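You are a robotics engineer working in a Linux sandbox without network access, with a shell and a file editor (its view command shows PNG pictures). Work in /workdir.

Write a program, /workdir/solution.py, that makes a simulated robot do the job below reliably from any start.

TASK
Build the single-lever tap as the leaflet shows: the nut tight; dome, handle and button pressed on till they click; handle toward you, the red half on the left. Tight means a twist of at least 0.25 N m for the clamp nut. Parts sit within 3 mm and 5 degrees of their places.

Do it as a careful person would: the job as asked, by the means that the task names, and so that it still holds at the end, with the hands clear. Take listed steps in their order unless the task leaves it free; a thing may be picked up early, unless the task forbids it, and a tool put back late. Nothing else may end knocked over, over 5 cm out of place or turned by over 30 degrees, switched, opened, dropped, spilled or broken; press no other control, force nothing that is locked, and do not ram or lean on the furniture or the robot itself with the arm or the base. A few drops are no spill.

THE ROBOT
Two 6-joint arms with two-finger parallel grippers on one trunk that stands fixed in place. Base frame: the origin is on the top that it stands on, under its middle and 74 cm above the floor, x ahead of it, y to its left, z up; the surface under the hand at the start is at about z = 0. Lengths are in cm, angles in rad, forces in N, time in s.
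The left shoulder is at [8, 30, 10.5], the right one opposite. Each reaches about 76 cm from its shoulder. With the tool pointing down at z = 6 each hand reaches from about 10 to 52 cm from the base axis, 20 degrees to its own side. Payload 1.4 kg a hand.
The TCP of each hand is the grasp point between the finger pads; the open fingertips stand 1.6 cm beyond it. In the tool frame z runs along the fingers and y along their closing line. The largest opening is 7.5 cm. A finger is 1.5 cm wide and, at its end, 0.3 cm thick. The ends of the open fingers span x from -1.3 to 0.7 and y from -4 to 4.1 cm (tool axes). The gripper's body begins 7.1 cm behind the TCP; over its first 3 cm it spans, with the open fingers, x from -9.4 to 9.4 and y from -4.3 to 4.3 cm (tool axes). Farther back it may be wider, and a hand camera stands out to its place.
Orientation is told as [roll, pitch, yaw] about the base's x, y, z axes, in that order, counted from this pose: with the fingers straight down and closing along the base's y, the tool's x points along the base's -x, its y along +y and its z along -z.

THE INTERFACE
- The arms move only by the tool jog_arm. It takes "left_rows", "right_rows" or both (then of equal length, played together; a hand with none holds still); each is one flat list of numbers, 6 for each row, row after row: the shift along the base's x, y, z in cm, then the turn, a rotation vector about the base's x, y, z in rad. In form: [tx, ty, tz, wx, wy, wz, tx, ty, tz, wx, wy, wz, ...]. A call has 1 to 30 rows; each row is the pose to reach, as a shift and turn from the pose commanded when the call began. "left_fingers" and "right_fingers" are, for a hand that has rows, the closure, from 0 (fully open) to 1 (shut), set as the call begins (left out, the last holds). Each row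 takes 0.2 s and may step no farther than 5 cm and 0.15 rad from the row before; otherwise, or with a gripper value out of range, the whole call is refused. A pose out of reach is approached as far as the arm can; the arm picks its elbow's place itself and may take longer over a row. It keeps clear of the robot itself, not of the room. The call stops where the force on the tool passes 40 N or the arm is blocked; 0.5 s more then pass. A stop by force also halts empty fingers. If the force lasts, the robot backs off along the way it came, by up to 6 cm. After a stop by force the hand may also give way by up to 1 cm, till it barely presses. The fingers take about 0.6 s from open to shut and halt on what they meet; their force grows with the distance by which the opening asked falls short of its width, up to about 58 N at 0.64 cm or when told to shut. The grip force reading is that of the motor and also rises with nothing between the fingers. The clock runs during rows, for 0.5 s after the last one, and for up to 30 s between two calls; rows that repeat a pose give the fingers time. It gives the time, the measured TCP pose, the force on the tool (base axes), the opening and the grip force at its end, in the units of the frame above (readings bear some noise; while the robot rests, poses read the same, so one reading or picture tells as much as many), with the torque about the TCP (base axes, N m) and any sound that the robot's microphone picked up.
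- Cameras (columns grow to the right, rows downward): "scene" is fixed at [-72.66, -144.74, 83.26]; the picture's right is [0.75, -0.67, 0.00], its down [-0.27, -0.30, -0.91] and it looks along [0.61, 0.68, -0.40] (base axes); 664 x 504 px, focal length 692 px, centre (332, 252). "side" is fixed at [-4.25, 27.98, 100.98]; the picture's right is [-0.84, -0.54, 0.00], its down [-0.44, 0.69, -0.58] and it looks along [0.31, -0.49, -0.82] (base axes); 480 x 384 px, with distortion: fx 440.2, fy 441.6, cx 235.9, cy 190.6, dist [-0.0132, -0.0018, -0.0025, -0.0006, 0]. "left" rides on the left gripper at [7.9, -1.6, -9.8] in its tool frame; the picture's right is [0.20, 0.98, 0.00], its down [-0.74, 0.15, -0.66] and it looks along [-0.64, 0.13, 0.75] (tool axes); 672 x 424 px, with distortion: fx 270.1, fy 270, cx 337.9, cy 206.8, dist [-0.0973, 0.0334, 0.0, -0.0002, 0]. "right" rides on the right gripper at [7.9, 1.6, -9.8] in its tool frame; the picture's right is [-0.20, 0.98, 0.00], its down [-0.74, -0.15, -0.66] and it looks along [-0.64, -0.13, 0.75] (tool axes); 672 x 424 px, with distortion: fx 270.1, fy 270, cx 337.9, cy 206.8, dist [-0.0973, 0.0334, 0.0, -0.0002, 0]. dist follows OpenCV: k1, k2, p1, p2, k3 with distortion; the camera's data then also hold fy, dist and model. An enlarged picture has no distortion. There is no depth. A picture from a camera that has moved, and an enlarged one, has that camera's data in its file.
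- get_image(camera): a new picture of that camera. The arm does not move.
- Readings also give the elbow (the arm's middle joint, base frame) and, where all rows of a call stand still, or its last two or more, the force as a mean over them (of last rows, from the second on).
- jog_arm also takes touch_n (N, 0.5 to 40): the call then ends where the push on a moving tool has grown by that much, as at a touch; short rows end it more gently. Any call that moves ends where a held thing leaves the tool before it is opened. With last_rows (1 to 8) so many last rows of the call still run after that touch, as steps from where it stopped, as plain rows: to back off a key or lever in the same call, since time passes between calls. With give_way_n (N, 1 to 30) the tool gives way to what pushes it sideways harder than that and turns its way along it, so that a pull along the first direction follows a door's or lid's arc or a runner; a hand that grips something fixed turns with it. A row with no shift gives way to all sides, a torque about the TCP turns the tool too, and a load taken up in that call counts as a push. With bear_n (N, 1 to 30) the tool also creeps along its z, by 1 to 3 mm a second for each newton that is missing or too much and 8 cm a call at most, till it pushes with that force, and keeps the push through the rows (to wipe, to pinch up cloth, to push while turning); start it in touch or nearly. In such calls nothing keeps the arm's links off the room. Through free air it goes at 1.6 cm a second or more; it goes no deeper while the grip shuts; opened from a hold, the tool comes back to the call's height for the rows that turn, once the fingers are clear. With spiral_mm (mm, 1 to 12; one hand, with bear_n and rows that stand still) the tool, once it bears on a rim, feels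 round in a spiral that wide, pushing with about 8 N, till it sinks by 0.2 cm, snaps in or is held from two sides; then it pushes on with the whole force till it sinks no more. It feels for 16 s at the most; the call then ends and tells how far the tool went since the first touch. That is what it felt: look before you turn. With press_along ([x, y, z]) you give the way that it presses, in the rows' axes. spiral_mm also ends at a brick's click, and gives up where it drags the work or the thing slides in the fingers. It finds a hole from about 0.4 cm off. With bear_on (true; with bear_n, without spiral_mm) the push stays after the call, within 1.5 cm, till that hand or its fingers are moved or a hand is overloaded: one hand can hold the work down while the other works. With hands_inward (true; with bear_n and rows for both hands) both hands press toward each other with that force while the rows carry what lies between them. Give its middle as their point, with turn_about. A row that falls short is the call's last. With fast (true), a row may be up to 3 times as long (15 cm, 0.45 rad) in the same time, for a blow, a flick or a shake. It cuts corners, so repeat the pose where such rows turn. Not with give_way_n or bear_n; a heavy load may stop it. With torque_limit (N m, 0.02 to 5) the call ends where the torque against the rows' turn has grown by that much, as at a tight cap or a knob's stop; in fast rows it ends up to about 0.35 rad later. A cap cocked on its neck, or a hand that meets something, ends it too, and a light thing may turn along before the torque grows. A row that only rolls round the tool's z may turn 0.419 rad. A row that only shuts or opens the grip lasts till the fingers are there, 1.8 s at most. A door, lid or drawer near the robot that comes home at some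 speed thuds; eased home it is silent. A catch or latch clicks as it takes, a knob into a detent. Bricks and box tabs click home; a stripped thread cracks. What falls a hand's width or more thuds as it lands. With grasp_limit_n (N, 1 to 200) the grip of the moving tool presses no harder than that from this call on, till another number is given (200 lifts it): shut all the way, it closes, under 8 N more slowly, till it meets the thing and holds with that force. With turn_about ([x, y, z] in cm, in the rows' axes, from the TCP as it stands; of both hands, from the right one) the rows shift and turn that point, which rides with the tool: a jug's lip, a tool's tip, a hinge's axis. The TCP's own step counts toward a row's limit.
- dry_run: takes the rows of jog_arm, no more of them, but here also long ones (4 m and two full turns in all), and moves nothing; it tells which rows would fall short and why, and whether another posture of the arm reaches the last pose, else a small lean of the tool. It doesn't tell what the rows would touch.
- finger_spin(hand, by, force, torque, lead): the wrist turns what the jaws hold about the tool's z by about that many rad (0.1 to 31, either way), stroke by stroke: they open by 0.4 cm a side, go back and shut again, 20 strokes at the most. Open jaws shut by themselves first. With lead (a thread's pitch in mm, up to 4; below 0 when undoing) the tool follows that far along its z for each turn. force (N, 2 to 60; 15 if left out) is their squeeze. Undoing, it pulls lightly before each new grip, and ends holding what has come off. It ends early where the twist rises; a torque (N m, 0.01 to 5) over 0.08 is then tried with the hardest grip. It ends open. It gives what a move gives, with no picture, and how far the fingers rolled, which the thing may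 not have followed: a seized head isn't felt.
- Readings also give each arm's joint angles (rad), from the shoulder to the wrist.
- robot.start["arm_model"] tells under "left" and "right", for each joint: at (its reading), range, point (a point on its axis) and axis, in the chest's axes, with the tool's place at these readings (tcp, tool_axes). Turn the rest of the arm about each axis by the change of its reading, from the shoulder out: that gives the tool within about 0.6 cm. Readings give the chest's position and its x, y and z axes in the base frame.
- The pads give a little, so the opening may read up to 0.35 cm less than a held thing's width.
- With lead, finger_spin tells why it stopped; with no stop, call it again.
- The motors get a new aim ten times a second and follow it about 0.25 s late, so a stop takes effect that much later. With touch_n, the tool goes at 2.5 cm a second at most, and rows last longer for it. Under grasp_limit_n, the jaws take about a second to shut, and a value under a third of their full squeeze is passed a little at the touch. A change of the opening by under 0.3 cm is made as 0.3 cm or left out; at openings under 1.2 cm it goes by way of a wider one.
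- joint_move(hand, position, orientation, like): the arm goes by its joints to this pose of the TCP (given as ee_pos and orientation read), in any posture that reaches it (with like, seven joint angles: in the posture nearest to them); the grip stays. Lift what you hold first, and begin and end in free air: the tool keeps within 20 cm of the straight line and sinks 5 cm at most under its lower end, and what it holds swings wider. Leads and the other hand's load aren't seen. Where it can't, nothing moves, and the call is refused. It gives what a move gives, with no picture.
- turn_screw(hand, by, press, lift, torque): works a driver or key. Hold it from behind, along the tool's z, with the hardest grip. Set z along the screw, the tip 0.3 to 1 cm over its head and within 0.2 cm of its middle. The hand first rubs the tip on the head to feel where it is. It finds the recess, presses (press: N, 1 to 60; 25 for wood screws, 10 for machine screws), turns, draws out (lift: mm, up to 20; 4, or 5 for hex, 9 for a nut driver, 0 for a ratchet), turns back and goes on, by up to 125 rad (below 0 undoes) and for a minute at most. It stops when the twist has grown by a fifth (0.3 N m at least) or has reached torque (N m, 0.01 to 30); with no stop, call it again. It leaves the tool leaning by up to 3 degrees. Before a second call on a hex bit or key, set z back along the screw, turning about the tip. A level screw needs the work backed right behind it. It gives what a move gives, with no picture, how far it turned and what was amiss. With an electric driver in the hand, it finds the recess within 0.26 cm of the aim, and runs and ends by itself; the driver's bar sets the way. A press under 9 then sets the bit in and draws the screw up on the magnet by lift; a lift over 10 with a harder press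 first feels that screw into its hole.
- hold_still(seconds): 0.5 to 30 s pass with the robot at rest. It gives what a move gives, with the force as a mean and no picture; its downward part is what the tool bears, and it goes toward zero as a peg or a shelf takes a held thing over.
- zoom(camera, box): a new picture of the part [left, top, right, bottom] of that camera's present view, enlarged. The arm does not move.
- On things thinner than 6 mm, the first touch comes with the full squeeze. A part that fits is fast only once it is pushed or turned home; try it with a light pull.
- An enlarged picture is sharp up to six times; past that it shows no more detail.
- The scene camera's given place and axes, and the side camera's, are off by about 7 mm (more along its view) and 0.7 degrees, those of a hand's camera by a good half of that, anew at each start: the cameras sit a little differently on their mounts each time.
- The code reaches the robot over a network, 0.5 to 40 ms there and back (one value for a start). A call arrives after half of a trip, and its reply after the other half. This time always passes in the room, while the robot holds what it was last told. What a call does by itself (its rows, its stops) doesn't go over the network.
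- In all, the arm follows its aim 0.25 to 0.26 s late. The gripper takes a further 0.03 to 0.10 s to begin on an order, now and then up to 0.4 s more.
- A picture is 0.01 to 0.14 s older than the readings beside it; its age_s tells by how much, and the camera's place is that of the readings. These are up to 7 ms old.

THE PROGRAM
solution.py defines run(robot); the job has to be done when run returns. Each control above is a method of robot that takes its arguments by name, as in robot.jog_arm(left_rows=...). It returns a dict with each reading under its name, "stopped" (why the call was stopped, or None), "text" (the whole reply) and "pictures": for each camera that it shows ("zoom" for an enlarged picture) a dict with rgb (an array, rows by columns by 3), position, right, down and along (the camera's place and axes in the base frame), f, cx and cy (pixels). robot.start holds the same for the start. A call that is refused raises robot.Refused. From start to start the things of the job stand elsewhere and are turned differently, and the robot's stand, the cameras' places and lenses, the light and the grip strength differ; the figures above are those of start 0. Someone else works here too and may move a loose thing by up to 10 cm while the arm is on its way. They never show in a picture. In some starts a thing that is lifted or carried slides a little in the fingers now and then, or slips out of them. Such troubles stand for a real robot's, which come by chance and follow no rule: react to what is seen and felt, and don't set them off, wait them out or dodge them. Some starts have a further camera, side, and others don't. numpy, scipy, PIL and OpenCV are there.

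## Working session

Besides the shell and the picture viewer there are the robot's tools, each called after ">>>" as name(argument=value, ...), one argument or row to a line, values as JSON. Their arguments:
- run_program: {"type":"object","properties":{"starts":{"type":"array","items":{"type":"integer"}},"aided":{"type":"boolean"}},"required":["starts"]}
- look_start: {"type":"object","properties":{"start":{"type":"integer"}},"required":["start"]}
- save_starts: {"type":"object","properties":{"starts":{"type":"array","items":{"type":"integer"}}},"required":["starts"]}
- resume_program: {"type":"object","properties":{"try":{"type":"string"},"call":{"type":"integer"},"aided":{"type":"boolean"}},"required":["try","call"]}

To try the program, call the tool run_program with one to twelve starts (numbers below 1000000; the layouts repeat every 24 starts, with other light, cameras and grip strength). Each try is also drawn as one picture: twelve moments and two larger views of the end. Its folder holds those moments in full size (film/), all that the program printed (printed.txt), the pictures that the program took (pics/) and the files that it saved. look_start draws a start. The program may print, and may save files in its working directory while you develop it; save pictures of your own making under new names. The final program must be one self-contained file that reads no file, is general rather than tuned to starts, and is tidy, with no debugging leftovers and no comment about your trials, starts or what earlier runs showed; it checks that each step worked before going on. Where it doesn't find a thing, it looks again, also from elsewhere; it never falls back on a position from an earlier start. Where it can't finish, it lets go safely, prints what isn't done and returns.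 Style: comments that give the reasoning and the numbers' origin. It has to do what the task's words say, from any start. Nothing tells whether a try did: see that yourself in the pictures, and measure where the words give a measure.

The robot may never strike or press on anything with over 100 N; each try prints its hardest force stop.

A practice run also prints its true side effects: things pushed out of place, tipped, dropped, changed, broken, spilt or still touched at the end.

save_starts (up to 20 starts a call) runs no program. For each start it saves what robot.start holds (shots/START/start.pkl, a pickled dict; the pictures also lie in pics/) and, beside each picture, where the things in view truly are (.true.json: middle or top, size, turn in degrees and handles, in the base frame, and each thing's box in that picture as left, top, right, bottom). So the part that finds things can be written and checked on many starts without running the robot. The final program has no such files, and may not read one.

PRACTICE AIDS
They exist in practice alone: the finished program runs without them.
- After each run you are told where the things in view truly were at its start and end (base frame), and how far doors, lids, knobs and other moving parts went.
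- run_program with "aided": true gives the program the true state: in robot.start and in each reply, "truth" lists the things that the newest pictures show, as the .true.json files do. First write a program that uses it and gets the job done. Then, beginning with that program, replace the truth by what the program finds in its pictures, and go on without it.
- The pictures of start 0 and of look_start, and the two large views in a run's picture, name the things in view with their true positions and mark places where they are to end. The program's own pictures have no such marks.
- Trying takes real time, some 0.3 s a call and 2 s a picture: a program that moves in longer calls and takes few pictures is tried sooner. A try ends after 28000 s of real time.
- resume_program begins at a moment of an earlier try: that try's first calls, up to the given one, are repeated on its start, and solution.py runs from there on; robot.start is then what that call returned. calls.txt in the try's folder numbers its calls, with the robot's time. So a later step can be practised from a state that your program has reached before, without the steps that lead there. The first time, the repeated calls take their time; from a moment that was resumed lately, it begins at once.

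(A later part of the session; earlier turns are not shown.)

```bash
cd /workdir && cp solution.py /tmp/final_c18a.py && awk '$2>620 && $2<790' runs/044_start4015/calls.txt | tr '\n' ';' ; echo; ls runs/044_start4015/film; ls runs/044_start4015/pics | grep png | tail -90 | tr '\n' ' '
```

```text
365 620.9 s jog_arm;366 622.2 s jog_arm;367 623.5 s jog_arm;368 624.8 s jog_arm;369 626.1 s jog_arm;370 627.5 s jog_arm;371 628.6 s jog_arm;372 629.9 s jog_arm;373 636.5 s jog_arm;374 638.0 s jog_arm;375 639.3 s jog_arm;376 640.6 s jog_arm;377 641.9 s jog_arm;378 643.3 s jog_arm;379 644.6 s jog_arm;380 645.9 s jog_arm;381 647.2 s jog_arm;382 648.6 s jog_arm;383 649.9 s jog_arm;384 651.2 s jog_arm;385 652.5 s jog_arm;386 653.9 s jog_arm;387 655.2 s jog_arm;388 656.3 s jog_arm;389 657.8 s jog_arm;390 662.6 s jog_arm;391 664.1 s jog_arm;392 665.4 s jog_arm;393 666.7 s jog_arm;394 667.9 s jog_arm;395 669.4 s jog_arm;396 671.1 s jog_arm;397 672.7 s jog_arm;398 672.7 s zoom;399 692.8 s jog_arm;400 692.8 s get_image;401 693.4 s zoom;402 697.4 s jog_arm;403 699.9 s jog_arm;404 700.0 s zoom;405 703.2 s jog_arm;406 706.6 s jog_arm;407 709.2 s jog_arm;408 711.9 s jog_arm;409 713.6 s jog_arm;410 717.6 s jog_arm;411 717.6 s zoom;412 722.1 s jog_arm;413 722.1 s zoom;414 722.1 s zoom;415 725.6 s jog_arm;416 725.7 s zoom;417 729.2 s jog_arm;418 729.2 s zoom;419 732.3 s jog_arm;420 732.3 s zoom;421 735.4 s jog_arm;422 735.5 s zoom;423 739.1 s jog_arm;424 739.2 s zoom;425 742.2 s jog_arm;426 742.2 s zoom;427 745.3 s jog_arm;428 745.3 s zoom;429 748.4 s jog_arm;430 748.4 s zoom;431 751.5 s jog_arm;432 751.5 s zoom;433 755.2 s jog_arm;434 757.1 s jog_arm;435 759.1 s jog_arm;436 761.0 s jog_arm;437 762.5 s jog_arm;438 764.6 s jog_arm;439 765.3 s jog_arm;440 766.8 s jog_arm;441 768.5 s jog_arm;442 770.6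 s jog_arm;443 770.6 s zoom;444 774.2 s jog_arm;445 774.2 s zoom;446 778.5 s jog_arm;447 778.5 s get_image;448 780.3 s zoom;449 782.6 s jog_arm;450 785.1 s jog_arm;451 785.1 s zoom;452 788.0 s jog_arm;
00_0s.png
01_38s.png
02_66s.png
03_107s.png
04_154s.png
05_218s.png
06_275s.png
07_382s.png
08_526s.png
09_693s.png
10_774s.png
11_895s.png
157_zoom.png 159_zoom.png 172_zoom.png 174_right.png 175_zoom.png 178_zoom.png 185_zoom.png 188_zoom.png 189_zoom.png 191_zoom.png 193_zoom.png 195_zoom.png 197_zoom.png 200_zoom.png 202_zoom.png 204_zoom.png 206_zoom.png 208_zoom.png 211_zoom.png 224_zoom.png 228_left.png 229_zoom.png 232_zoom.png 240_zoom.png 242_zoom.png 243_zoom.png 245_zoom.png 247_zoom.png 250_zoom.png 257_zoom.png 261_right.png 262_zoom.png 265_zoom.png 270_zoom.png 272_zoom.png 273_zoom.png 276_zoom.png 278_zoom.png 280_zoom.png 289_zoom.png 291_right.png 292_zoom.png 295_zoom.png 303_zoom.png 305_zoom.png 306_zoom.png 308_zoom.png 310_zoom.png 312_zoom.png 314_zoom.png 316_zoom.png 319_zoom.png 446_zoom.png 449_right.png 450_zoom.png 453_zoom.png 460_zoom.png 462_zoom.png 463_zoom.png 465_zoom.png 467_zoom.png 470_zoom.png 472_zoom.png 474_zoom.png 476_zoom.png 478_zoom.png 480_zoom.png 482_zoom.png 493_zoom.png 496_zoom.png 498_right.png 499_zoom.png 502_zoom.png 509_zoom.png 511_zoom.png 512_zoom.png 514_zoom.png 516_zoom.png 527_zoom.png 529_right.png 530_zoom.png 533_zoom.png 539_zoom.png 542_zoom.png 543_zoom.png 545_zoom.png 547_zoom.png 549_zoom.png 557_zoom.png 559_zoom.png 
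```

```bash
cd /workdir && cat src/k_handle.py
```

```text
# ---------------------------------------------------------- taking and leaving
# A part on the tap has about 1 mm of play round the axis; its height and its turn are in question.
ON_TAP = spread((0.06, 0.06, 0.4), 0.025, 0.15)
# The fingers let go this much wider than the part.
LETTING_GO = 1.4


def middle_of(cell, thing):
    return apply(cell.pose_of(thing), shape_of(thing.kind).middle)


def go_to_view(cell, arm, thing, near, whim, used=()):
    """Moves to a posture close to the angles `near` from which the camera sees a thing well, if there is one,
    and from another side than from the places `used`.

    A loose thing is seen steeply and with all that lies round it, with the fingers 10 cm over the
    table. A part on the tap is seen closer and more from the side, which shows its height.
    """
    closest, slant = (20, 0.9) if thing in cell.stack else (26, 0.55)
    point = middle_of(cell, thing)
    bearing = math.atan2(*(point[:2] - arm.kin.base)[::-1])
    poses = []
    for turn, lean in itertools.product(np.arange(-6, 7) * 0.3, (-0.15, 0.1, 0.35, 0.6)):
        T = tool_pose(point, bearing + turn, lean)
        poses += [shifted(T, point - apply(T @ arm.mount, (closest + farther) * unit((0, row, 1))))
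                  for row in (-0.45, -0.2) for farther in (0, 4, 9, 15)]
    q, margin = arm.reach(np.array(poses))
    cameras = np.array(poses) @ arm.mount
    rays = cameras[:, :3, 3] - point
    sight_lines = point + unit(rays)[:, None] * np.array([4, 6, 8, 11, 14, 18])[:, None]
    # All of the thing should be in the picture's upper half, which is free of the fingers.
    C = carried(np.linalg.inv(cameras), part_balls(thing.kind, cell.pose_of(thing)))
    cut_off = ((np.abs(C[..., 1] / C[..., 2] + 0.3) > 0.38) | (np.abs(C[..., 0] / C[..., 2]) > 1.1)).mean(1)
    cost = (0.6 * np.linalg.norm(q - near, axis=1) + 0.1 * np.linalg.norm(rays, axis=1) + 6 * cut_off
            + 1.5 * np.abs(np.arccos(unit(rays)[:, 2]) - slant) + whim * cell.chance.random(len(q))
            + 2 * ramp(cell.space(but=thing).distance(sight_lines).min(1), 1.5, -0.5))
    if thing in cell.stack and thing.kind in LEVERED:
        # From a side, a turn would look like a droop.
        cost += 2.5 * np.abs(unit(rays) @ cell.pose_of(thing)[:3, 1])
    elif thing.kind == "handle" and not thing.sure:
        # Only from a side does the lever's slope tell which way up it lies.
        cost += 4 * np.abs(unit(rays) @ thing.T[:3, 0])
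    for eye in used:
        cost += 6 * ramp(unit(rays[:, :2]) @ unit((eye - point)[:2]), math.cos(0.9), 1)
    gaps = room(arm, q, hand_balls(FULL_OPENING), cell.space(arm))
    cost = np.where((margin > 0.05) & (gaps > 2), cost + 0.5 * np.maximum(4 - gaps, 0), np.inf)
    if cost.min() < np.inf:
        travel(arm, q[cost.argmin()], FULL_OPENING)
    return cost.min() < np.inf


def inspect(cell, arm, thing, guesses=()):
    """Measures how a part sits on the tap, also trying `guesses` in the tap's axes; tells whether it shows."""
    shape = shape_of(thing.kind)
    view = arm.look(middle_of(cell, thing), max(shape.radius + 1.5, 6 if guesses else 4.5))
    cell.measure_tap(arm, view, but=thing)
    tap, others = cell.tap_shapes(but=thing)
    poses = [cell.tap @ T for T in (cell.stack[thing], *guesses)]
    doubt, others = cell.doubt(arm, poses[0], ON_TAP, True), [(tap, cell.tap), *others]

    def turned(steps):
        return [cell.tap @ flat_pose(0, 0, 0, 0.03 * k) @ cell.stack[thing] for k in steps]
    fit = search(view, shape, poses + turned(range(-20, 21)) * (thing.kind in LEVERED), doubt, others, keep=4)
    if fit.score < 0.5 and thing.kind in LEVERED:
        # It may have been knocked round.
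        fit = fit.or_better(search(view, shape, turned(range(21, 190)), doubt, others, keep=4))
    if fit.score < 0.5 or fit.count < 40:
        return False
    T = cell.learn(arm, view, fit, ON_TAP, True)
    cell.stack[thing] = inv(cell.tap) @ T
    return True


def grounded(cell, spout):
    """The spout's pose with its hub on what lies under it: the peg's board or the table.

    Off the peg it rests on its tube as well. A picture hardly tells how high that is, so it gets the
    slope at which it just touches; a gap of 0.3 cm weighs as much as a change by 0.2 rad.
    """
    space, centre, pieces = cell.space(but=spout), apply(spout.T, (0, 0, 2.4)), pieces_of("spout", 24)
    hub, tube = Shape(pieces[0]).vertices, Shape(*pieces[1:]).surface_points(0.5)[0]
    ground = 1.2 * (space.distance(centre * (1, 1, 0) + 0.6 * UP) < 0)
    slopes = np.arange(-20, 21) * 0.02 if space.distance(centre) > 0 else np.zeros(1)
    poses = [nudged(spout.T, np.r_[0, 0, 0, slope * unit(np.cross(UP, spout.T[:3, 0]))]) for slope in slopes]
    poses = [shifted(T, (ground - apply(T, hub)[:, 2].min()) * UP) for T in poses]
    points = np.array([apply(T, tube) for T in poses])
    gaps = np.minimum(space.distance(points), points[..., 2]).min(1)
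    return poses[np.argmin((gaps / 0.3) ** 2 + (slopes / 0.2) ** 2)]


def locate(cell, arm, thing, whole):
    """Finds a part's exact pose from where the hand is; gives by how many cm it was off, a turn
    counted as the way of a fingertip 4 cm out.

    Only a picture that holds the `whole` spout tells how it leans on its peg. From right over it
    a part may be hidden; the look from the side has to do then.
    """
    kind, middle = thing.kind, pose(p=shape_of(thing.kind).middle)
    before = cell.pose_of(thing) @ middle
    if thing in cell.stack and not whole:
        # A tube or a lever is now too near the lens to be measured, and the part has just been.
        cell.measure_tap(arm, arm.look(before[:3, 3], shape_of(kind).radius + 3), but=thing)
    elif thing in cell.stack:
        if not inspect(cell, arm, thing):
            raise Setback(f"the {kind} doesn't show on the tap")
    else:
        T, shift = levelled(kind, thing.T), max(thing.blur / 2, 0.8)
        freedom = spread((shift, shift, 0.03), 0.004, 0.15)
        if kind == "spout" and cell.space(but=thing).clearance(part_balls(kind, T)) < 0.5:
            T = grounded(cell, thing)
            freedom = spread((shift, shift, 0.15), 0.08 if whole and rest_of(kind, T) == 0 else 0.02, 0.1)
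        others, rest = [(shape_of(k, 24), A) for k, A in cell.standing(thing)], rest_of(kind, T)
        guesses = [T]
        if whole and thing.tumbled and kind in LIDS and rest < 2:
            guesses.append(T @ inv(RESTS[kind][rest]) @ RESTS[kind][1 - rest])
        fit = max((examine(cell, arm, kind, guess, others, freedom) for guess in guesses), key=lambda f: f.support)
        if fit.count < 60 and not whole:
            return 0.0
        # Chrome that mirrors the table may show only a third of its edges; its colours then have to agree.
        needed = 0.55 if fit.surprise > 12 else 0.3 if Sight(fit.view).agreement(kind, fit.T) > 0.75 else 0.42
        if fit.score < needed or fit.count < 60:
            thing.quality = 0.0
            thing.refuted.append(thing.T[:3, 3])
            # If it merely lies another way up or a little aside, it shows best from here.
            scan(cell, arm)
            raise Setback(f"the {kind} isn't where it was")
        # A fit that is far from its guess tells of a moved part, not of the arm's errors.
        thing.T = cell.learn(arm, fit.view, fit, freedom) if fit.surprise < 30 else fit.T
        thing.quality, thing.blur, thing.rival = max(thing.quality, fit.score), blur(cell, arm, thing.T), fit.rival
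    off = gap(cell.pose_of(thing) @ middle, before)
    return max(norm(off[:3]), 4 * norm(off[3:]))


def look_over(cell, arm, thing, near, whim):
    """Looks at a part and its neighbours from a safe height; tells whether it lay where it was thought to."""
    park(cell.other(arm))
    if thing.kind == "handle" and thing not in cell.stack and (thing.tumbled or rest_of(thing.kind, thing.T) > 0):
        # From afar it looks much the same either way up, so the near look searches for it anew.
        thing.quality = Thing.FOUND
    used = []
    while len(used) < 3 and go_to_view(cell, arm, thing, near, whim, used):
        before = middle_of(cell, thing)
        used.append(scan(cell, arm).eye)
        if norm(middle_of(cell, thing) - before) > 4:
            return False
        locate(cell, arm, thing, whole=True)
        if not thing.rival:
            break
    return True


def grip(cell, plan):
    """Takes a last look from over the part and shuts the fingers on it; False if it has moved."""
    arm, thing = plan.arm, plan.thing
    park(cell.other(arm))
    travel(arm, over(arm, cell.pose_of(thing) @ plan.grasp, HOVER), plan.opening)
    for _ in range(3):
        arm.steady(over(arm, cell.pose_of(thing) @ plan.grasp, HOVER))
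        arm.take_up_load()
        off = locate(cell, arm, thing, whole=False)
        if off > 1.5:
            return False
        if off < 0.4:
            break
    T = cell.pose_of(thing) @ plan.grasp
    arm.settle(over(arm, T, 3), 0.15)
    for attempt in range(3):
        off = arm.steady(T)
        # Friction holds a stretched arm up by 0.4 cm at the most, and a fingertip may brush the table.
        if off[2] > (0.5 if attempt else 0.9):
            arm.line(over(arm, T, HOVER))
            raise Setback(f"the fingers met something on their way to the {thing.kind}")
        if norm(off[:3]) < 0.15:
            break
        arm.take_up_load()
    arm.set_opening(0)
    # The pads give by up to 0.35 cm.
    if not plan.width - 0.5 < arm.opening < plan.width + 0.15:
        arm.set_opening(plan.opening)
        arm.line(over(arm, T, HOVER))
        raise Setback(f"the fingers didn't shut on the {thing.kind}")
    arm.held, arm.held_width, arm.held_score = thing, arm.opening, 1.0
    thing.quality, thing.rival, thing.tumbled = 1.0, False, False
    T = inv(arm.true_pose()) @ cell.pose_of(thing)
    # The fingers draw the part to their middle.
    arm.in_hand = arm.as_gripped = shifted(T, (0, -apply(T, plan.grasp[:3, 3])[1], 0))
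    cell.stack.pop(thing, None)
    return True


def take(cell, planner, whim):
    """Grips a part as `planner` tells, planning anew after each look; gives the plan that it followed."""
    looked = set()
    for _ in range(9):
        plan = planner()
        arm, thing = plan.arm, plan.thing
        # A plan counts as failed till it has got through.
        thing.failures.append(plan)
        if (arm, thing) not in looked:
            near = arm.angles(cell.pose_of(thing) @ plan.grasp) if plan.cost < math.inf else arm.read_angles()
            if look_over(cell, arm, thing, near, whim):
                looked.add((arm, thing))
        elif plan.cost == math.inf:
            raise Setback(f"no hand can get at the {thing.kind}")
        elif grip(cell, plan):
            thing.failures.clear()
            return plan
        else:
            looked.clear()
        thing.failures.pop()
    raise Setback(f"the {thing.kind} doesn't stay in its place")


def look_in_hand(cell, arm):
    shape = shape_of(arm.held.kind)
    cell.measure_held(arm, arm.look(apply(arm.held_pose, shape.middle), shape.radius + 1.5))


def lift(cell, arm):
    """Raises the held part. It may slide in the fingers, so it is its own rise that counts."""
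    spout = arm.held.kind == "spout"
    arm.set_load(SPOUT_WEIGHT * spout)
    # The spout has to come off its peg.
    goal = arm.held_pose[2, 3] + HOVER + 1.5 * spout
    for _ in range(3):
        if goal - arm.held_pose[2, 3] > 0.8:
            arm.steady(over(arm, arm.true_pose(), goal - arm.held_pose[2, 3]))
            arm.take_up_load()
            look_in_hand(cell, arm)


def let_go(cell, arm, on_tap=None):
    """Opens the hand and draws it up. The part is left on the table, or at the pose `on_tap`."""
    arm.set_load(0.0)
    thing, tool = arm.held, arm.true_pose()
    arm.set_opening(arm.held_width + LETTING_GO + 0.15)
    arm.held, rise = None, HOVER
    if on_tap is None:
        thing.T, thing.blur = levelled(thing.kind, tool @ arm.in_hand), 2.0
        thing.tumbled = tilt_of(tool @ arm.in_hand) > 0.3
    else:
        cell.stack[thing] = on_tap
        if norm(tool[:2, 3] - cell.tap[:2, 3]) < 4:
            rise = max(stack_top(cell) + 1.5 + TIP - tool[2, 3], 3)
    if abs(tool[2, 1]) > 0.2:
        # One finger is partly under the part, so the hand first draws back along the fingers.
        tool = tool @ pose(p=(0, 0, -2))
        arm.line(tool)
    arm.line(shifted(tool, rise * UP))


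def choose_place(cell, arm):
    """The pose in which to let go of the held part: as level as may be, where it has the easiest way on."""
    thing = arm.held
    step = next(step for step in cell.steps if step.kind == thing.kind and step.thing not in cell.stack)
    detour, (poses, tipping) = Detour(cell, thing, step), releases(thing.kind)
    onward = np.where(detour.free, np.minimum(detour.lying, 50), np.inf)
    onward += (0.3 + step.whim) * cell.chance.random(onward.shape)
    balls, space = hand_balls(arm.held_width + 1), planning_space(cell, arm, thing)
    least, best, place = tipping + onward.min(1)[:, None], math.inf, None
    for rest, k in zip(*np.unravel_index(least.argsort(None), least.shape)):
        if least[rest, k] < best - 0.5:
            tools = detour.places @ poses[rest, k] @ inv(arm.in_hand)
            cost = pose_cost(arm, [tools, over(arm, tools, HOVER)], balls, space) + tipping[rest, k] + onward[rest]
            if cost.min() < best:
                best, place = cost.min(), detour.places[cost.argmin()] @ poses[rest, k]
    if place is None:
        raise Setback(f"no place to put the {thing.kind} down")
    return place


def put_down(cell, arm):
    T = choose_place(cell, arm)
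    travel(arm, shifted(T @ inv(arm.in_hand), HOVER * UP))
    look_in_hand(cell, arm)
    arm.settle(shifted(T @ inv(arm.in_hand), 2.5 * UP), 0.2)
    # The table is where the hand stays behind its command.
    for height in np.arange(0.8, -1.8, -0.5):
        if arm.steady(shifted(T @ inv(arm.in_hand), height * UP))[2] > 0.3:
            break
    let_go(cell, arm)
```

```bash
cd /workdir && cat src/m_steps.py src/z_run.py
```

```text
# ------------------------------------------------------------------ the steps
def recover(cell):
    """Empties the hands after a setback, and notes where the part has got to."""
    for arm in cell.arms:
        if arm.held is None:
            continue
        thing, T = arm.held, arm.held_pose
        on_tap, lost = inv(cell.tap) @ T, arm.opening < max(arm.held_width - 0.8, 0.25)
        # No loose part lies within the tap's board.
        over_tap = norm(on_tap[:2, 3]) < 5
        if lost:
            arm.load = 0.0
            arm.take_up_load()
        if over_tap and on_tap[2, 3] < PARTS[thing.kind].entry - 0.3:
            arm.line(arm.true_pose())
            let_go(cell, arm, flat_pose(0, 0, on_tap[2, 3], yaw_of(on_tap)))
        elif lost:
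            arm.held, thing.quality, thing.blur, thing.tumbled = None, 0.0, 5.0, True
            thing.T = flat_pose(T[0, 3], T[1, 3], 0, yaw_of(T)) @ SET_DOWN[thing.kind][0]
            if over_tap:
                cell.stack[thing] = flat_pose(0, 0, PARTS[thing.kind].entry, yaw_of(on_tap))
            arm.line(shifted(arm.true_pose(), 2 * UP))
        else:
            if over_tap:
                arm.line(shifted(arm.true_pose(), max(stack_top(cell) + 1.5 - T[2, 3], 0) * UP))
            look_in_hand(cell, arm)
            put_down(cell, arm)


def look_at_tap(cell, step, guesses=()):
    """Measures a part on the tap with the hand that is nearer, from up to three places."""
    place = cell.tap[:2, 3]
    arm = min(cell.arms, key=lambda a: norm(a.true_pose()[:2, 3] - place) + norm(a.kin.base - place))
    for attempt in range(3):
        if (go_to_view(cell, arm, step.thing, arm.read_angles(), 2.0 * attempt + step.whim)
                and inspect(cell, arm, step.thing, guesses)):
            return True
    return False


def sits_home(cell, step):
    """Looks whether a part is down and level. The task allows 3 mm and 5 degrees."""
    thing = step.thing
    yaw = yaw_of(cell.stack[thing])
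    guesses = [shifted(step.home(yaw), rise * UP) for rise in np.arange(0, step.part.entry - step.seat + 0.5, 0.7)]
    if not look_at_tap(cell, step, guesses) and not thing.sure:
        # It fell over the tap, but not onto it.
        del cell.stack[thing]
        return False
    T = cell.stack[thing]
    if T[2, 3] > step.seat + 0.27 or tilt_of(inv(step.home(yaw_of(T))) @ T) > 0.08:
        return False
    cell.stack[thing], thing.quality = step.home(yaw_of(T)), 1.0
    return True


def swivel(cell, step, yaw):
    plan = take(cell, lambda: plan_on_tap(cell, step, step.home(yaw), swivel=True), step.whim)
    Fitting(cell, step, plan).swivel()


def straighten(cell, spout):
    """Looks whether the spout points to the front, and swivels it there if not.

    The task allows 5 degrees. The aim is 2, which leaves room for the picture's errors, or 4 after many tries.
    """
    if not look_at_tap(cell, spout):
        raise Setback("the spout doesn't show on the tap")
    yaw = yaw_of(cell.stack[spout.thing])
    cell.stack[spout.thing] = spout.home(yaw)
    straight = abs(yaw) < math.radians(min(2 + spout.whim, 4))
    if not straight:
        swivel(cell, spout, 0.0)
        spout.whim += 0.25
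    return straight


def loose_parts(cell, step):
    return [thing for thing in cell.things if thing.kind == step.kind and thing not in cell.stack]


def best_plan(cell, step):
    """The cheapest way onto the tap for any part of the step's kind; looks for one if none is known."""
    things = loose_parts(cell, step)
    if not any(thing.found for thing in things):
        survey(cell, [min(things, key=lambda thing: thing.T is None)], 24)
    plans = [plan_fitting(cell, thing, step) for thing in things if thing.found]
    if not plans:
        # A close look may have been wrong as well, so the next search is free to come back to its place.
        for thing in things:
            thing.refuted.clear()
        raise Setback(f"the {step.kind} isn't to be found")
    return min(plans, key=lambda plan: plan.cost)


def uncover(cell, step, spout):
    """Lays the loose spout elsewhere if it lies over a part, or may hide one that two searches haven't found."""
    covered = [under_spout(cell, thing) for thing in loose_parts(cell, step) if thing.found]
    if all(covered) and (covered or step.whim >= 1):
        arm = take(cell, lambda: best_plan(cell, spout), step.whim).arm
        lift(cell, arm)
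        put_down(cell, arm)


def make_room(cell, step, spout):
    """Swivels the fitted spout aside where it makes a part hard to get at."""
    plan, now, gains = best_plan(cell, step), cell.stack[spout.thing], {}
    for yaw in (0.0, -0.45, 0.45, -0.9, 0.9):
        if plan.cost > 4.5 and plan_on_tap(cell, spout, spout.home(yaw), swivel=True).cost < math.inf:
            cell.stack[spout.thing] = spout.home(yaw)
            gains[yaw] = min(plan.cost, 50) - plan_fitting(cell, plan.thing, step).cost - abs(yaw)
            cell.stack[spout.thing] = now
    if max(gains.values(), default=0) > 1.5:
        swivel(cell, spout, max(gains, key=gains.get))


def advance(cell, step):
    """Brings a step one move nearer to its end; tells whether it is done."""
    # The button should be in line with both the tap and the handle, so it takes half of the handle's error.
    yaw = yaw_of(cell.stack[cell.step_for("handle").thing]) / 2 if step.kind == "button" else 0.0
    if step.thing in cell.stack:
        if sits_home(cell, step) and step.secured:
            return True
        if step.thing in cell.stack:
            target = step.home(yaw if step.part.keyed else yaw_of(cell.stack[step.thing]))
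            plan = take(cell, lambda: plan_on_tap(cell, step, target, swivel=False), step.whim)
            fitting = Fitting(cell, step, plan)
            if fitting.height > step.halt + 0.25:
                fitting.slide_on(fitting.height)
            fitting.finish()
        return False
    spout = cell.step_for("spout")
    if spout.thing in cell.stack:
        make_room(cell, step, spout)
    elif step is not spout:
        uncover(cell, step, spout)
    plan = take(cell, lambda: best_plan(cell, step), step.whim)
    step.thing = plan.thing
    lift(cell, plan.arm)
    if plan.target is None:
        put_down(cell, plan.arm)
        step.whim += 0.2
    else:
        plan.target = flat_pose(0, 0, 0, yaw) @ plan.target
        fitting = Fitting(cell, step, plan)
        fitting.approach()
        fitting.slide_on(step.part.entry)
        fitting.finish()
    return False


def persist(cell, step, action):
    """Repeats an action till it reports success, and mends what goes wrong on the way."""
    step.whim = 0.0
    for _ in range(16):
        try:
            recover(cell)
            if action(cell, step):
                return True
        except Setback as setback:
            print(f"{step.kind}: {setback}")
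            step.whim += 0.5
            if step.whim > 4:
                break
    return False
def build(cell):
    """Does the job; gives what isn't done."""
    wake_up(cell)
    survey(cell, cell.things, 12)
    if not cell.tap_found or not cell.leaflet.sure:
        return ["the tap's body or the leaflet, which tells its front, wasn't found; nothing is built"]
    cell.disturbed = True
    spout = cell.step_for("spout")
    for number, step in enumerate(cell.steps):
        if step.kind == "handle":
            # Later the lever is in the way of a hand that swivels the spout.
            persist(cell, spout, straighten)
        if not persist(cell, step, advance):
            return [f"the {later.kind} isn't fitted" for later in cell.steps[number:]]
    persist(cell, spout, straighten)
    # What has clicked is fast, and isn't forced round.
    return [f"the {step.kind} sits askew" for step in cell.steps
            if step.part.keyed and abs(yaw_of(cell.stack[step.thing])) > math.radians(5)]


def withdraw(cell):
    """Puts down whatever is still held, and takes both hands away from the work."""
    for _ in range(3):
        try:
            recover(cell)
            for arm in cell.arms:
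                park(arm)
            return
        except Setback as setback:
            print(f"withdrawing: {setback}")


def run(robot):
    cell = Cell(robot)
    try:
        undone = build(cell)
    except Setback as setback:
        undone = [f"the work couldn't begin: {setback}"]
    withdraw(cell)
    print("Not done: " + "; ".join(undone) + "." if undone else "The tap is built.")
```

```bash
cd /workdir && cat src/a_geom.py src/b_mesh.py src/c_parts.py; sed -n 1,32p solution.py
```

```text
import functools
import itertools
import math

import cv2
import numpy as np
from scipy.spatial import cKDTree
from scipy.spatial.transform import Rotation

UP = np.array([0.0, 0.0, 1.0])
# Tool axes with the fingers straight down, as the robot's description gives them.
TOOL_DOWN = np.diag([-1.0, 1.0, -1.0])


# ---------------------------------------------------------------- rigid poses
def rot(v):
    return Rotation.from_rotvec(v).as_matrix()


def rotvec(R):
    return Rotation.from_matrix(R).as_rotvec()


def pose(R=None, p=(0, 0, 0)):
    T = np.eye(4)
    if R is not None:
        T[:3, :3] = R
    T[:3, 3] = p
    return T


def flat_pose(x, y, z=0.0, yaw=0.0):
    return pose(rot([0, 0, yaw]), (x, y, z))


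def inv(T):
    return pose(T[:3, :3].T, -T[:3, :3].T @ T[:3, 3])


def apply(T, P):
    return np.asarray(P, float) @ T[:3, :3].T + T[:3, 3]


def shifted(T, d):
    return pose(T[:3, :3], T[:3, 3] + d)


def unit(v):
    v = np.asarray(v, float)
    return v / (np.linalg.norm(v, axis=-1, keepdims=True) + 1e-12)


def norm(v):
    return float(np.linalg.norm(v))


def wrap(a):
    return (a + math.pi) % (2 * math.pi) - math.pi


def yaw_of(T):
    return math.atan2(T[1, 0] - T[0, 1], T[0, 0] + T[1, 1])


def tool_pose(p, yaw=0.0, lean=0.0):
    """Fingers down, then leant by `lean` so that they point along the heading `yaw`."""
    return pose(rot([0, 0, yaw]) @ rot([0, -lean, 0]) @ TOOL_DOWN, p)


def blend(A, B, t):
    return nudged(A, t * gap(B, A))


def gap(A, B):
    """The shift and the turn that lead from pose B to pose A."""
    return np.r_[A[:3, 3] - B[:3, 3], rotvec(A[:3, :3] @ B[:3, :3].T)]


def nudged(T, d):
    return pose(rot(d[3:]) @ T[:3, :3], T[:3, 3] + d[:3])


def tilt_of(T):
    return math.acos(np.clip(T[2, 2], -1, 1))


# ----------------------------------------------------------------- kinematics
class Kinematics:
    """Closed-form kinematics of one arm, with lengths taken from robot.start["arm_model"].

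    Joints: base turn, shoulder, elbow, wrist pitch, wrist swing, roll. The last two axes
    meet in a point that stays in the arm's upright plane, which gives the closed form.
    """
    JOINTS = [0, 1, 3, 4, 5, 6]

    def __init__(self, model, chest):
        at = np.array(model["at"])[self.JOINTS]
        pts = np.array(model["point"])[self.JOINTS] + chest
        axes = unit(np.array(model["axis"])[self.JOINTS])
        self.limits = np.array(model["range"])[self.JOINTS]
        tool = pose(Rotation.from_matrix(np.array(model["tool_axes"]).T).as_matrix(), np.add(model["tcp"], chest))
        self.base = pts[0, :2]
        self.sign = float(np.sign(axes[0, 2]))
        self.shoulder = np.array([norm(pts[1, :2] - self.base), pts[1, 2]])
        self.upper, self.fore = norm(pts[2] - pts[1]), norm(pts[3] - pts[2])
        fore = pts[3] - pts[2]
        self.fore_bend = at[1] + at[2] - math.atan2(norm(fore[:2]), fore[2])
        wrist = pts[5] + axes[5] * ((pts[4] - pts[5]) @ axes[5])
        self.link = norm(wrist - pts[3])
        self.wrist_in_tool = apply(inv(tool), wrist)

    def chain(self, q):
        """For joint angles (..., 6): the tool's pose, and the places of shoulder, elbow, wrist
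        pitch, wrist centre and the swing motor's far end."""
        q0, q1, q2, q3, q4, q5 = np.moveaxis(np.asarray(q, float), -1, 0)[..., None]
        heading, swing, roll = self.sign * q0, self.sign * (math.pi / 2 - q4), self.sign * q5
        out = np.concatenate([np.cos(heading), np.sin(heading), 0 * heading], -1)

        def ray(angle):
            return np.sin(angle) * out + np.cos(angle) * UP
        shoulder = np.append(self.base, self.shoulder[1]) + self.shoulder[0] * out
        elbow = shoulder + self.upper * ray(q1)
        wrist = elbow + self.fore * ray(q1 + q2 - self.fore_bend)
        link, x0 = ray(q1 + q2 + q3), ray(q1 + q2 + q3 + math.pi / 2)
        centre = wrist + self.link * link
        z = np.cos(swing) * link + np.sin(swing) * np.cross(UP, out)
        x = np.cos(roll) * x0 + np.sin(roll) * np.cross(z, x0)
        T = np.zeros(z.shape[:-1] + (4, 4))
        T[..., :3, :3] = np.stack([x, np.cross(z, x), z], -1)
        T[..., :3, 3], T[..., 3, 3] = centre - T[..., :3, :3] @ self.wrist_in_tool, 1
        return T, np.stack([shoulder, elbow, wrist, centre, centre - 7 * x0], -2)

    def forward(self, q):
        return self.chain(q)[0]

    def jacobian(self, q):
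        """Shift (cm) and turn of the tool for each radian of each joint."""
        T = self.forward(q + 1e-5 * np.eye(7, 6))
        return np.array([gap(A, T[6]) for A in T[:6]]).T / 1e-5

    def weight_torques(self, q):
        """What the arm's own weight (kg, rough figures for an arm of this size) asks of each joint."""
        T, points = self.chain(q + 1e-5 * np.eye(7, 6))
        energy = 0.0981 * (points[:, :4, 2] @ [0.65, 1.15, 0.7, 0.65] + 0.7 * (T[:, 2] @ [-3, 0, -9, 1]))
        return (energy[6] - energy[:6]) / 1e-5

    def inverse(self, T, offsets=0.0):
        """Elbow-up joint angles for poses (..., 4, 4), less the offsets, and their least distance from a limit."""
        R, s = T[..., :3, :3], self.sign
        w = T[..., :3, 3] + R @ self.wrist_in_tool
        d = w[..., :2] - self.base
        heading = np.arctan2(d[..., 1], d[..., 0])
        out = np.stack([np.cos(heading), np.sin(heading), 0 * heading], -1)
        side = np.stack([-np.sin(heading), np.cos(heading), 0 * heading], -1)
        z = R[..., :, 2]
        swing = np.arcsin(np.clip((z * side).sum(-1), -1, 1))
        pitch = np.arctan2((z * out).sum(-1), z[..., 2]) % (2 * math.pi)
        r = np.hypot(d[..., 0], d[..., 1]) - self.link * np.sin(pitch) - self.shoulder[0]
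        h = w[..., 2] - self.link * np.cos(pitch) - self.shoulder[1]
        c = (r * r + h * h - self.upper ** 2 - self.fore ** 2) / (2 * self.upper * self.fore)
        bend = np.arccos(np.clip(c, -1, 1))
        q1 = np.arctan2(r, h) - np.arctan2(self.fore * np.sin(bend), self.upper + self.fore * np.cos(bend))
        q2 = bend + self.fore_bend
        x0 = np.cos(pitch)[..., None] * out - np.sin(pitch)[..., None] * UP
        roll = np.arctan2((R[..., :, 0] * np.cross(z, x0)).sum(-1), (R[..., :, 0] * x0).sum(-1))
        q = np.stack([s * heading, q1, q2, pitch - q1 - q2, math.pi / 2 - s * swing, s * roll], -1) - offsets
        margin = np.minimum(q - self.limits[:, 0], self.limits[:, 1] - q).min(-1)
        # A stretched elbow is a limit too: there the tool can't be moved outward.
        return q, np.minimum(margin, np.where(c < 1, bend - 0.3, 0.7 - c))
# --------------------------------------------------------------------- meshes
# A piece is (vertices, quads, material of each quad). A face of HIDDEN material lies inside
# another piece and gives no edge.
HIDDEN, CHROME, BRASS, WOOD, WHITE, BLUE, RED, YELLOW, BLACK, PAPER = range(10)


def loft(rings, materials):
    """Skin over closed outlines; they run upward along the outside, anticlockwise."""
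    n = len(rings[0])
    materials = np.broadcast_to(materials, (len(rings) - 1,)) if np.ndim(materials) < 2 else materials
    quads, mats = [], []
    for k in range(len(rings) - 1):
        for i in range(n):
            j = (i + 1) % n
            quads.append((k * n + i, k * n + j, k * n + n + j, k * n + n + i))
            mats.append(materials[k][i] if np.ndim(materials) == 2 else materials[k])
    return np.concatenate(rings), np.array(quads), np.array(mats)


def lathe(profile, materials, n=48):
    a = np.arange(n) * 2 * math.pi / n
    return loft([np.stack([max(r, 1e-3) * np.cos(a), max(r, 1e-3) * np.sin(a), 0 * a + z], 1)
                 for r, z in profile], materials)


def washer(inner, outer, height, bevel_in, bevel_out, material, n=48):
    return lathe([(inner, 0), (outer, 0), (outer, height - bevel_out), (outer - bevel_out, height),
                  (inner + bevel_in, height), (inner, height - bevel_in), (inner, 0)], material, n)


def block(lo, hi, material, bevel=0.0):
    def outline(z, inset):
        (x0, y0), (x1, y1) = np.add(lo[:2], inset), np.subtract(hi[:2], inset)
        b = max(min(bevel, (x1 - x0) / 2, (y1 - y0) / 2), 1e-4)
        if not bevel:
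            return np.array([(x0, y0, z), (x1, y0, z), (x1, y1, z), (x0, y1, z)])
        return np.array([(x0 + b, y0, z), (x1 - b, y0, z), (x1, y0 + b, z), (x1, y1 - b, z),
                         (x1 - b, y1, z), (x0 + b, y1, z), (x0, y1 - b, z), (x0, y0 + b, z)])

    def middle(z):
        return outline(z, 0) * [1e-3, 1e-3, 1] + np.append(np.add(lo[:2], hi[:2]) / 2, 0)
    rings = [outline(lo[2], 0), outline(hi[2], 0)]
    if bevel:
        rings = [outline(lo[2], bevel), outline(lo[2] + bevel, 0), outline(hi[2] - bevel, 0),
                 outline(hi[2], bevel)]
    return loft([middle(lo[2])] + rings + [middle(hi[2])], material)


def rounded_bar(x0, x1, half_width, half_height, material):
    """A flat bar along x with well rounded edges, also at its far end."""
    r, quarter = 0.8 * half_height, np.linspace(0, math.pi / 2, 5)
    y, z = half_width - r, half_height - r

    def section(x, radius):
        return np.array([(x, sy * y + radius * math.cos(a), sz * z + radius * math.sin(a))
                         for k, (sy, sz) in enumerate(((1, 1), (-1, 1), (-1, -1), (1, -1)))
                         for a in quarter + k * math.pi / 2])
    rings = [section(x0, r)] + [section(x1 - r + r * math.sin(a), r * math.cos(a) + 1e-3) for a in quarter]
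    return loft(rings + [rings[-1] * [1, 1e-3, 1e-3]], material)


def pipe(path, radius, material, n=24):
    """Round tube along a path of (x, z) points, closed at its far end."""
    path = np.array(path, float)
    along = unit(np.gradient(path, axis=0))
    steps = unit(np.diff(path, axis=0))
    along[1:-1] = unit(steps[1:] + steps[:-1])
    a = np.arange(n) * 2 * math.pi / n
    rings = [np.array([x, 0, z]) + radius * (np.outer(np.cos(a), [tz, 0, -tx]) + np.outer(np.sin(a), [0, 1, 0]))
             for (x, z), (tx, tz) in zip(path, along)]
    rings.append(rings[-1].mean(0) + 1e-3 * (rings[-1] - rings[-1].mean(0)))
    return loft(rings, material)


def moved(piece, T):
    return apply(T, piece[0]), piece[1], piece[2]


class Shape:
    """A mesh that knows which of its edges show in a picture: outlines, creases, colour borders."""

    def __init__(self, *pieces):
        starts = np.cumsum([0] + [len(p[0]) for p in pieces])
        self.vertices = V = np.concatenate([p[0] for p in pieces])
        self.quads = Q = np.concatenate([p[1] + s for p, s in zip(pieces, starts)])
        self.material = np.concatenate([p[2] for p in pieces])
        self.main_faces = len(pieces[0][2])
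        cross = np.cross(V[Q[:, 2]] - V[Q[:, 0]], V[Q[:, 3]] - V[Q[:, 1]])
        self.normals, self.centres = unit(cross), V[Q].mean(1)
        self.areas = np.linalg.norm(cross, axis=1) / 2
        # Vertices that coincide within one piece are one vertex, so closed profiles close.
        piece_of = np.repeat(np.arange(len(pieces)), np.diff(starts))
        _, same = np.unique(np.c_[piece_of, np.round(V * 1e5)], axis=0, return_inverse=True)
        same, open_edges, edges = same.ravel(), {}, []
        for f, quad in enumerate(Q.tolist()):
            for a, b in zip(quad, quad[1:] + quad[:1]):
                other = open_edges.pop((same[b], same[a]), None)
                if other is None:
                    open_edges[same[a], same[b]] = f
                else:
                    edges.append((a, b, f, other))
        E = np.array(edges)
        E = E[(self.material[E[:, 2:]] != HIDDEN).all(1)]
        self.edges, self.edge_faces = E[:, :2], E[:, 2:]
        bend = (self.normals[E[:, 2]] * self.normals[E[:, 3]]).sum(1)
        self.painted = self.material[E[:, 2]] != self.material[E[:, 3]]
        self.creased = bend < math.cos(math.radians(35))
        self.middle = (V.min(0) + V.max(0)) / 2
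        self.radius = float(np.linalg.norm(V - self.middle, axis=1).max())

    def facing(self, eye):
        return ((eye - self.centres) * self.normals).sum(1) > 0

    def surface_points(self, spacing):
        """Points strewn over the faces, about `spacing` apart, with their faces."""
        total = np.cumsum(self.areas * (self.material != HIDDEN))
        count = max(int(total[-1] / spacing ** 2), 8)
        face = np.searchsorted(total, (np.arange(count) + 0.5) * total[-1] / count)
        # Steps by the plastic number fill a square evenly without any randomness.
        s, t = ((0.5 + np.outer([0.7548777, 0.5698403], np.arange(count))) % 1)[..., None]
        a, b, c, d = self.vertices[self.quads[face]].transpose(1, 0, 2)
        return (a * (1 - s) + b * s) * (1 - t) + (d * (1 - s) + c * s) * t, face
# ---------------------------------------------------------------- the things
# All sizes are measured from enlarged pictures of the parts. Each part has its origin in the
# middle of its underside, z up, and x toward the front of the finished tap.
BOARD_TOP, BODY_TOP, BODY_FLOOR = 1.8, 10.3, 8.0
# The tube's straight part is cut into lengths, so that those before a lens show while the rest lies behind it.
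SPOUT_PATH = [(2.3, 2.24), (3.0, 2.24), *np.linspace((3.81, 2.25), (15.06, 7.76), 7), (15.47, 7.87), (15.9, 7.85),
              (16.29, 7.68), (16.6, 7.38), (16.79, 7.01), (17.27, 5.64)]
LEVER = pose(rot([0, -0.252, 0]), (0, 0, 0.957))
# These stand far out from their axis.
LEVERED = ("spout", "handle")
# The leaflet is an A3 sheet that leans back on a stand.
SHEET = pose(rot([0, -0.47, 0]), (0, 0, 0.1))


def shoulder(r, z, width, height, n):
    return [(r - width + width * math.cos(a), z - height + height * math.sin(a))
            for a in np.linspace(0, math.pi / 2, n)]


def pieces_of(kind, n):
    """The pieces of one thing, with n sides to a circle."""
    if kind == "base ring":
        return [washer(2.15, 2.9, 1.1, 0.085, 0.055, CHROME, n)]
    if kind == "glide ring":
        return [washer(2.15, 2.765, 0.41, 0.08, 0.05, WHITE, n)]
    if kind == "spout":
        return [washer(2.15, 2.75, 4.755, 0.12, 0.05, CHROME, n), pipe(SPOUT_PATH, 1.055, CHROME, n // 2)]
    if kind == "cartridge":
        return [lathe([(0, 0), (1.74, 0), (1.74, 3.4), (1.2, 3.4), (1.2, 4.6), (0, 4.6)],
                      [BLUE, BLUE, BLUE, WHITE, WHITE], n),
                block((-0.45, -0.45, 4.4), (0.45, 0.45, 6.0), WHITE, 0.05),
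                block((1.6, -0.25, 0.2), (2.01, 0.25, 3.27), YELLOW)]
    if kind == "nut":
        return [lathe([(2.1, 0), (2.4, 0), (2.4, 2.545), (2.345, 2.6), (1.295, 2.6), (1.295, 2.2),
                       (2.1, 2.2), (2.1, 0)], BRASS, n)]
    if kind == "dome":
        return [lathe([(2.45, 0), (2.75, 0)] + shoulder(2.75, 3.63, 0.78, 0.78, 5)
                      + [(1.35, 3.63), (1.35, 3.2), (2.45, 2.9), (2.45, 0)], CHROME, n)]
    if kind == "handle":
        return [lathe([(0, 0.135), (2.25, 0.135)] + shoulder(2.25, 1.98, 0.29, 0.29, 4)
                      + [(0.39, 1.98), (0.39, 2.48), (0.29, 2.575), (0, 2.575)], CHROME, n),
                moved(rounded_bar(1.5, 8.69, 0.875, 0.345, CHROME), LEVER)]
    if kind == "button":
        # Seen from the front (+x), the left is -y.
        halves = np.where(np.arange(n) < n // 2, BLUE, RED)
        profile = [(0, 0.85), (0.41, 0.85), (0.41, 0.15), (0.56, 0), (1, 0), (1, 0.9), (0.9, 1), (0, 1)]
        return [lathe(profile, np.tile(halves, (7, 1)), n)]
    if kind == "tap":
        profile = [(0, 1.3), (2.1, 1.3), (2.1, BOARD_TOP), (2.1, 3.9), (2.1, 4.1), (2.1, 7.31), (2.1, 7.51),
                   (2.1, BODY_TOP - 0.075), (2.025, BODY_TOP), (1.88, BODY_TOP), (1.79, BODY_TOP - 0.09),
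                   (1.79, BODY_FLOOR), (0, BODY_FLOOR)]
        return [lathe(profile, [HIDDEN, WOOD, BRASS, BLACK, BRASS, BLACK] + [BRASS] * 5 + [HIDDEN], n),
                block((-5.5, -7, 0), (5.5, 7, BOARD_TOP), WOOD, 0.1)]
    if kind == "peg board":
        return [block((-4, -4.5, 0), (18, 4.5, 1.2), WOOD), lathe([(0, 1), (1.9, 1), (1.9, 5.8), (0, 5.8)], WOOD, n)]
    if kind == "ribbed board":
        return [block((-8.5, -3.5, 0), (8.5, 3.5, 0.8), WOOD)] + [
            block((x - 0.4, -3.3, 0.5), (x + 0.4, 3.3, 1.6), WOOD) for x in (-5.7, -3.3, 3.3, 5.7)]
    if kind == "leaflet":
        frames = [((-0.1, y - 0.03, 1), (0.01, y + 0.03, 27)) for y in range(-20, 21, 10)]
        frames += [((-0.1, -20, z - 0.03), (0.01, 20, z + 0.03)) for z in np.linspace(1, 27, 4)]
        return [moved(block(lo, hi, PAPER), SHEET) for lo, hi in [((-0.3, -21, 0), (0, 21, 29.7)), *frames]]
    raise KeyError(kind)


_shapes = {}


def shape_of(kind, n=48):
    if (kind, n) not in _shapes:
        _shapes[kind, n] = Shape(*pieces_of(kind, n))
    return _shapes[kind, n]


# ------------------------------------------------------------ the robot's bulk
# A finger's sections from the tip back, in tool axes: z, x from and to, inner and outer face.
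# They are fitted to the fingers' outlines in the hand cameras.
FINGER = [(1.6, -0.36, 0.58, 0.02, 0.27), (1.35, -0.62, 0.65, 0.0, 0.3), (0.0, -1.82, 0.65, 0.01, 0.54),
          (-1.2, -2.89, 0.67, 0.08, 0.75), (-2.6, -4.16, 0.7, 0.17, 1.31), (-4.0, -5.42, 0.71, 0.25, 1.89),
          (-5.4, -7.8, 0.6, 0.32, 2.56), (-6.5, -9.4, 0.6, 0.32, 2.6)]
TIP = FINGER[0][0]


def finger(opening, side, grow=0.0, count=len(FINGER)):
    rings = []
    for k, (z, x0, x1, inner, outer) in enumerate(FINGER[:count]):
        y0, y1 = sorted((side * (opening / 2 + inner - grow), side * (opening / 2 + outer + grow)))
        z += grow * (k == 0)
        rings.insert(0, np.array([(x0 - grow, y0, z), (x1 + grow, y0, z), (x1 + grow, y1, z), (x0 - grow, y1, z)]))
    ends = [r.mean(0) + 1e-3 * (r - r.mean(0)) for r in (rings[0], rings[-1])]
    return loft([ends[0]] + rings + [ends[1]], [HIDDEN] + [BLACK] * count)


def rod(a, b, radius, n=8):
    z = unit(np.subtract(b, a))
    x = unit(np.cross(z, [0.3, 0.5, 0.8]))
    length = norm(np.subtract(b, a))
    return moved(lathe([(0, 0), (radius, 0), (radius, length), (0, length)], BLACK, n),
                 pose(np.stack([x, np.cross(z, x), z], 1), a))


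def hand_pieces(opening, grow=0.0):
    return [finger(opening, 1, grow), finger(opening, -1, grow),
            block((-9.4 - grow, -6.2 - grow, -8.0), (1.6 + grow, 6.2 + grow, -6.5), BLACK),
            rod((-4.4, 0, -9), (-4.4, 0, -20), 3.0 + grow)]


# The camera mast between the arms: foot, then the pole that leans back.
MAST = [((0, 0, 0), (0, 0, 9), 4.8), ((0, 0, 9), (-16, 0, 55), 2.2), ((-16, 0, 55), (-14, 0, 80), 2.2)]
import functools
import itertools
import math

import cv2
import numpy as np
from scipy.spatial import cKDTree
from scipy.spatial.transform import Rotation

UP = np.array([0.0, 0.0, 1.0])
# Tool axes with the fingers straight down, as the robot's description gives them.
TOOL_DOWN = np.diag([-1.0, 1.0, -1.0])


# ---------------------------------------------------------------- rigid poses
def rot(v):
    return Rotation.from_rotvec(v).as_matrix()


def rotvec(R):
    return Rotation.from_matrix(R).as_rotvec()


def pose(R=None, p=(0, 0, 0)):
    T = np.eye(4)
    if R is not None:
        T[:3, :3] = R
    T[:3, 3] = p
    return T


def flat_pose(x, y, z=0.0, yaw=0.0):
```

```bash
cd /workdir && cat tools/build.py; grep -n -i -E "#.*(trial|\bstarts?\b|\btry\b|\btries\b|\bruns?\b|showed|earlier|todo|debug|practice)" solution.py; grep -n "print(" solution.py; sed -n 1,110p src/g_cell.py
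```

```text
import sys,glob
parts=sorted(glob.glob('/workdir/src/*.py'))+sys.argv[1:]
open('/workdir/solution.py','w').write('\n\n'.join(open(p).read().rstrip('\n')+'\n' for p in parts))
2653:        # The thread takes three turns, and its start may be up to one turn away.
1930:def match_print(view, planes):
2061:        match = match_print(view, planes)
2848:            print(f"{step.kind}: {setback}")
2884:            print(f"withdrawing: {setback}")
2894:    print("Not done: " + "; ".join(undone) + "." if undone else "The tap is built.")
# ------------------------------------------------------------- the workplace
CLAMPED = spread(0.005, 0.0005)


class Thing:
    """Something on the table. T is its pose when last seen, `quality` how well that is borne out, and
    `blur` by how many cm it may be off; `rival` is set where another turn would look the same.
    It has `tumbled` if it fell or was let go tipped. `refuted` lists where a close look didn't find it,
    and `failures` the plans to take it that came to nothing.
    """
    # Right fits in enlarged pictures score about 0.7 to 0.95, wrong ones up to 0.6.
    FOUND, SURE = 0.5, 0.68

    def __init__(self, kind):
        self.kind, self.T, self.quality, self.blur = kind, None, 0.0, math.inf
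        self.rival, self.tumbled, self.refuted, self.failures = False, False, [], []

    @property
    def found(self):
        return self.quality >= self.FOUND

    @property
    def sure(self):
        return self.quality >= self.SURE


class Cell:
    """The robot and what it knows of its surroundings."""

    def __init__(self, robot):
        self.robot, self.readings = robot, robot.start
        self.calibration = Calibration()
        self.arms = [Arm(self, name) for name in ("left", "right")]
        self.things = [Thing(kind) for kind in [*SOLIDS, "glide ring"] if kind != "tap"]
        self.leaflet = next(thing for thing in self.things if thing.kind == "leaflet")
        # Till the work begins, things lie as they were laid out; later they may have fallen over.
        self.tap_found, self.disturbed = False, False
        self.walls, self.clicks, self.chance = [], 0, np.random.default_rng(0)
        self.steps = [Step(*row) for row in STEPS]
        self.stack = {}  # the parts that are on the tap, with their poses in its axes

    def call(self, name, **arguments):
        try:
            reply = getattr(self.robot, name)(**arguments)
        except self.robot.Refused as refusal:
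            raise Setback(f"{name} was refused: {refusal}") from None
        if "left_ee_pos" in reply:
            self.readings = reply
        heard = [line for line in reply["text"].splitlines() if line.startswith("heard")]
        self.clicks += any("snap" in line or "click" in line for line in heard)
        return reply

    @property
    def tap(self):
        return self.calibration.tap_pose()

    def other(self, arm):
        return self.arms[arm is self.arms[0]]

    def step_for(self, kind):
        return next(step for step in self.steps if step.kind == kind)

    def pose_of(self, thing):
        return self.tap @ self.stack[thing] if thing in self.stack else thing.T

    def loose(self, but=None):
        taken = [but, *(arm.held for arm in self.arms), *self.stack]
        return [thing for thing in self.things if thing.T is not None and thing not in taken]

    def standing(self, but=None):
        """(kind, pose) of all that stands on the table."""
        fitted = [(thing.kind, self.tap @ T) for thing, T in self.stack.items() if thing is not but]
        return [("tap", self.tap)] * self.tap_found + fitted + [(thing.kind, thing.T) for thing in self.loose(but)]

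    def space(self, arm=None, but=None, other_at=None):
        """What an arm must keep clear of, the other arm included: where it is, or at the angles `other_at`."""
        solids = [s for kind, T in self.standing(but) for s in solids_at(kind, T)] + self.walls
        # Each arm stands on a plate.
        solids += [cuboid((-4.5, -10.5, 0), (4.5, 10.5, 2.2), flat_pose(*a.kin.base)) for a in self.arms]
        rods = list(MAST)
        if arm:
            other = self.other(arm)
            q = other.read_angles() if other_at is None else other_at
            rods += arm_rods(other, q)
            solids += [cuboid((-10.5, -7.5, -10), (2.5, 7.5, 2.6), other.true_pose(q)), capsule(*plate_zone(other.kin))]
        return Space(solids + [capsule(a, b, r + 1.5) for a, b, r in rods])

    def tap_shapes(self, but=None):
        """The tap as far as it is built: one shape for all that is round its axis or fixed, and the
        (shape, pose) of tube, stem and lever, which may swivel and so tell nothing of its place."""
        parts = [(pieces_of(thing.kind, 48), T) for thing, T in self.stack.items() if thing is not but]
        return (Shape(*pieces_of("tap", 48), *(moved(pieces[0], T) for pieces, T in parts)),
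                [(Shape(*pieces[1:]), self.tap @ T) for pieces, T in parts if pieces[1:]])

    # ---- measuring with a hand's camera
    def doubt(self, arm, T, freedom, on_tap=False):
        """Covariance of where a thing at T may seem to be: the arm's errors and its own freedom."""
        J = self.calibration.sensitivity(arm, T, on_tap)
        return J @ self.calibration.P @ J.T + freedom

    def learn(self, arm, view, fit, freedom, on_tap=False):
        """Corrects the calibration by the fit of a standing thing; gives its pose in the new frame."""
        in_camera, tap = inv(view.T) @ fit.T, self.tap
        J = self.calibration.sensitivity(arm, fit.prior, on_tap)
        self.calibration.update(J, J @ self.calibration.P @ J.T + freedom, gap(fit.T, fit.prior), fit.covariance)
        # Loose things were placed by pictures that held the tap too, so they keep their places beside it.
        for thing in self.loose():
            thing.T = self.tap @ inv(tap) @ thing.T
        view.T = arm.true_pose() @ arm.mount
        return view.T @ in_camera
```

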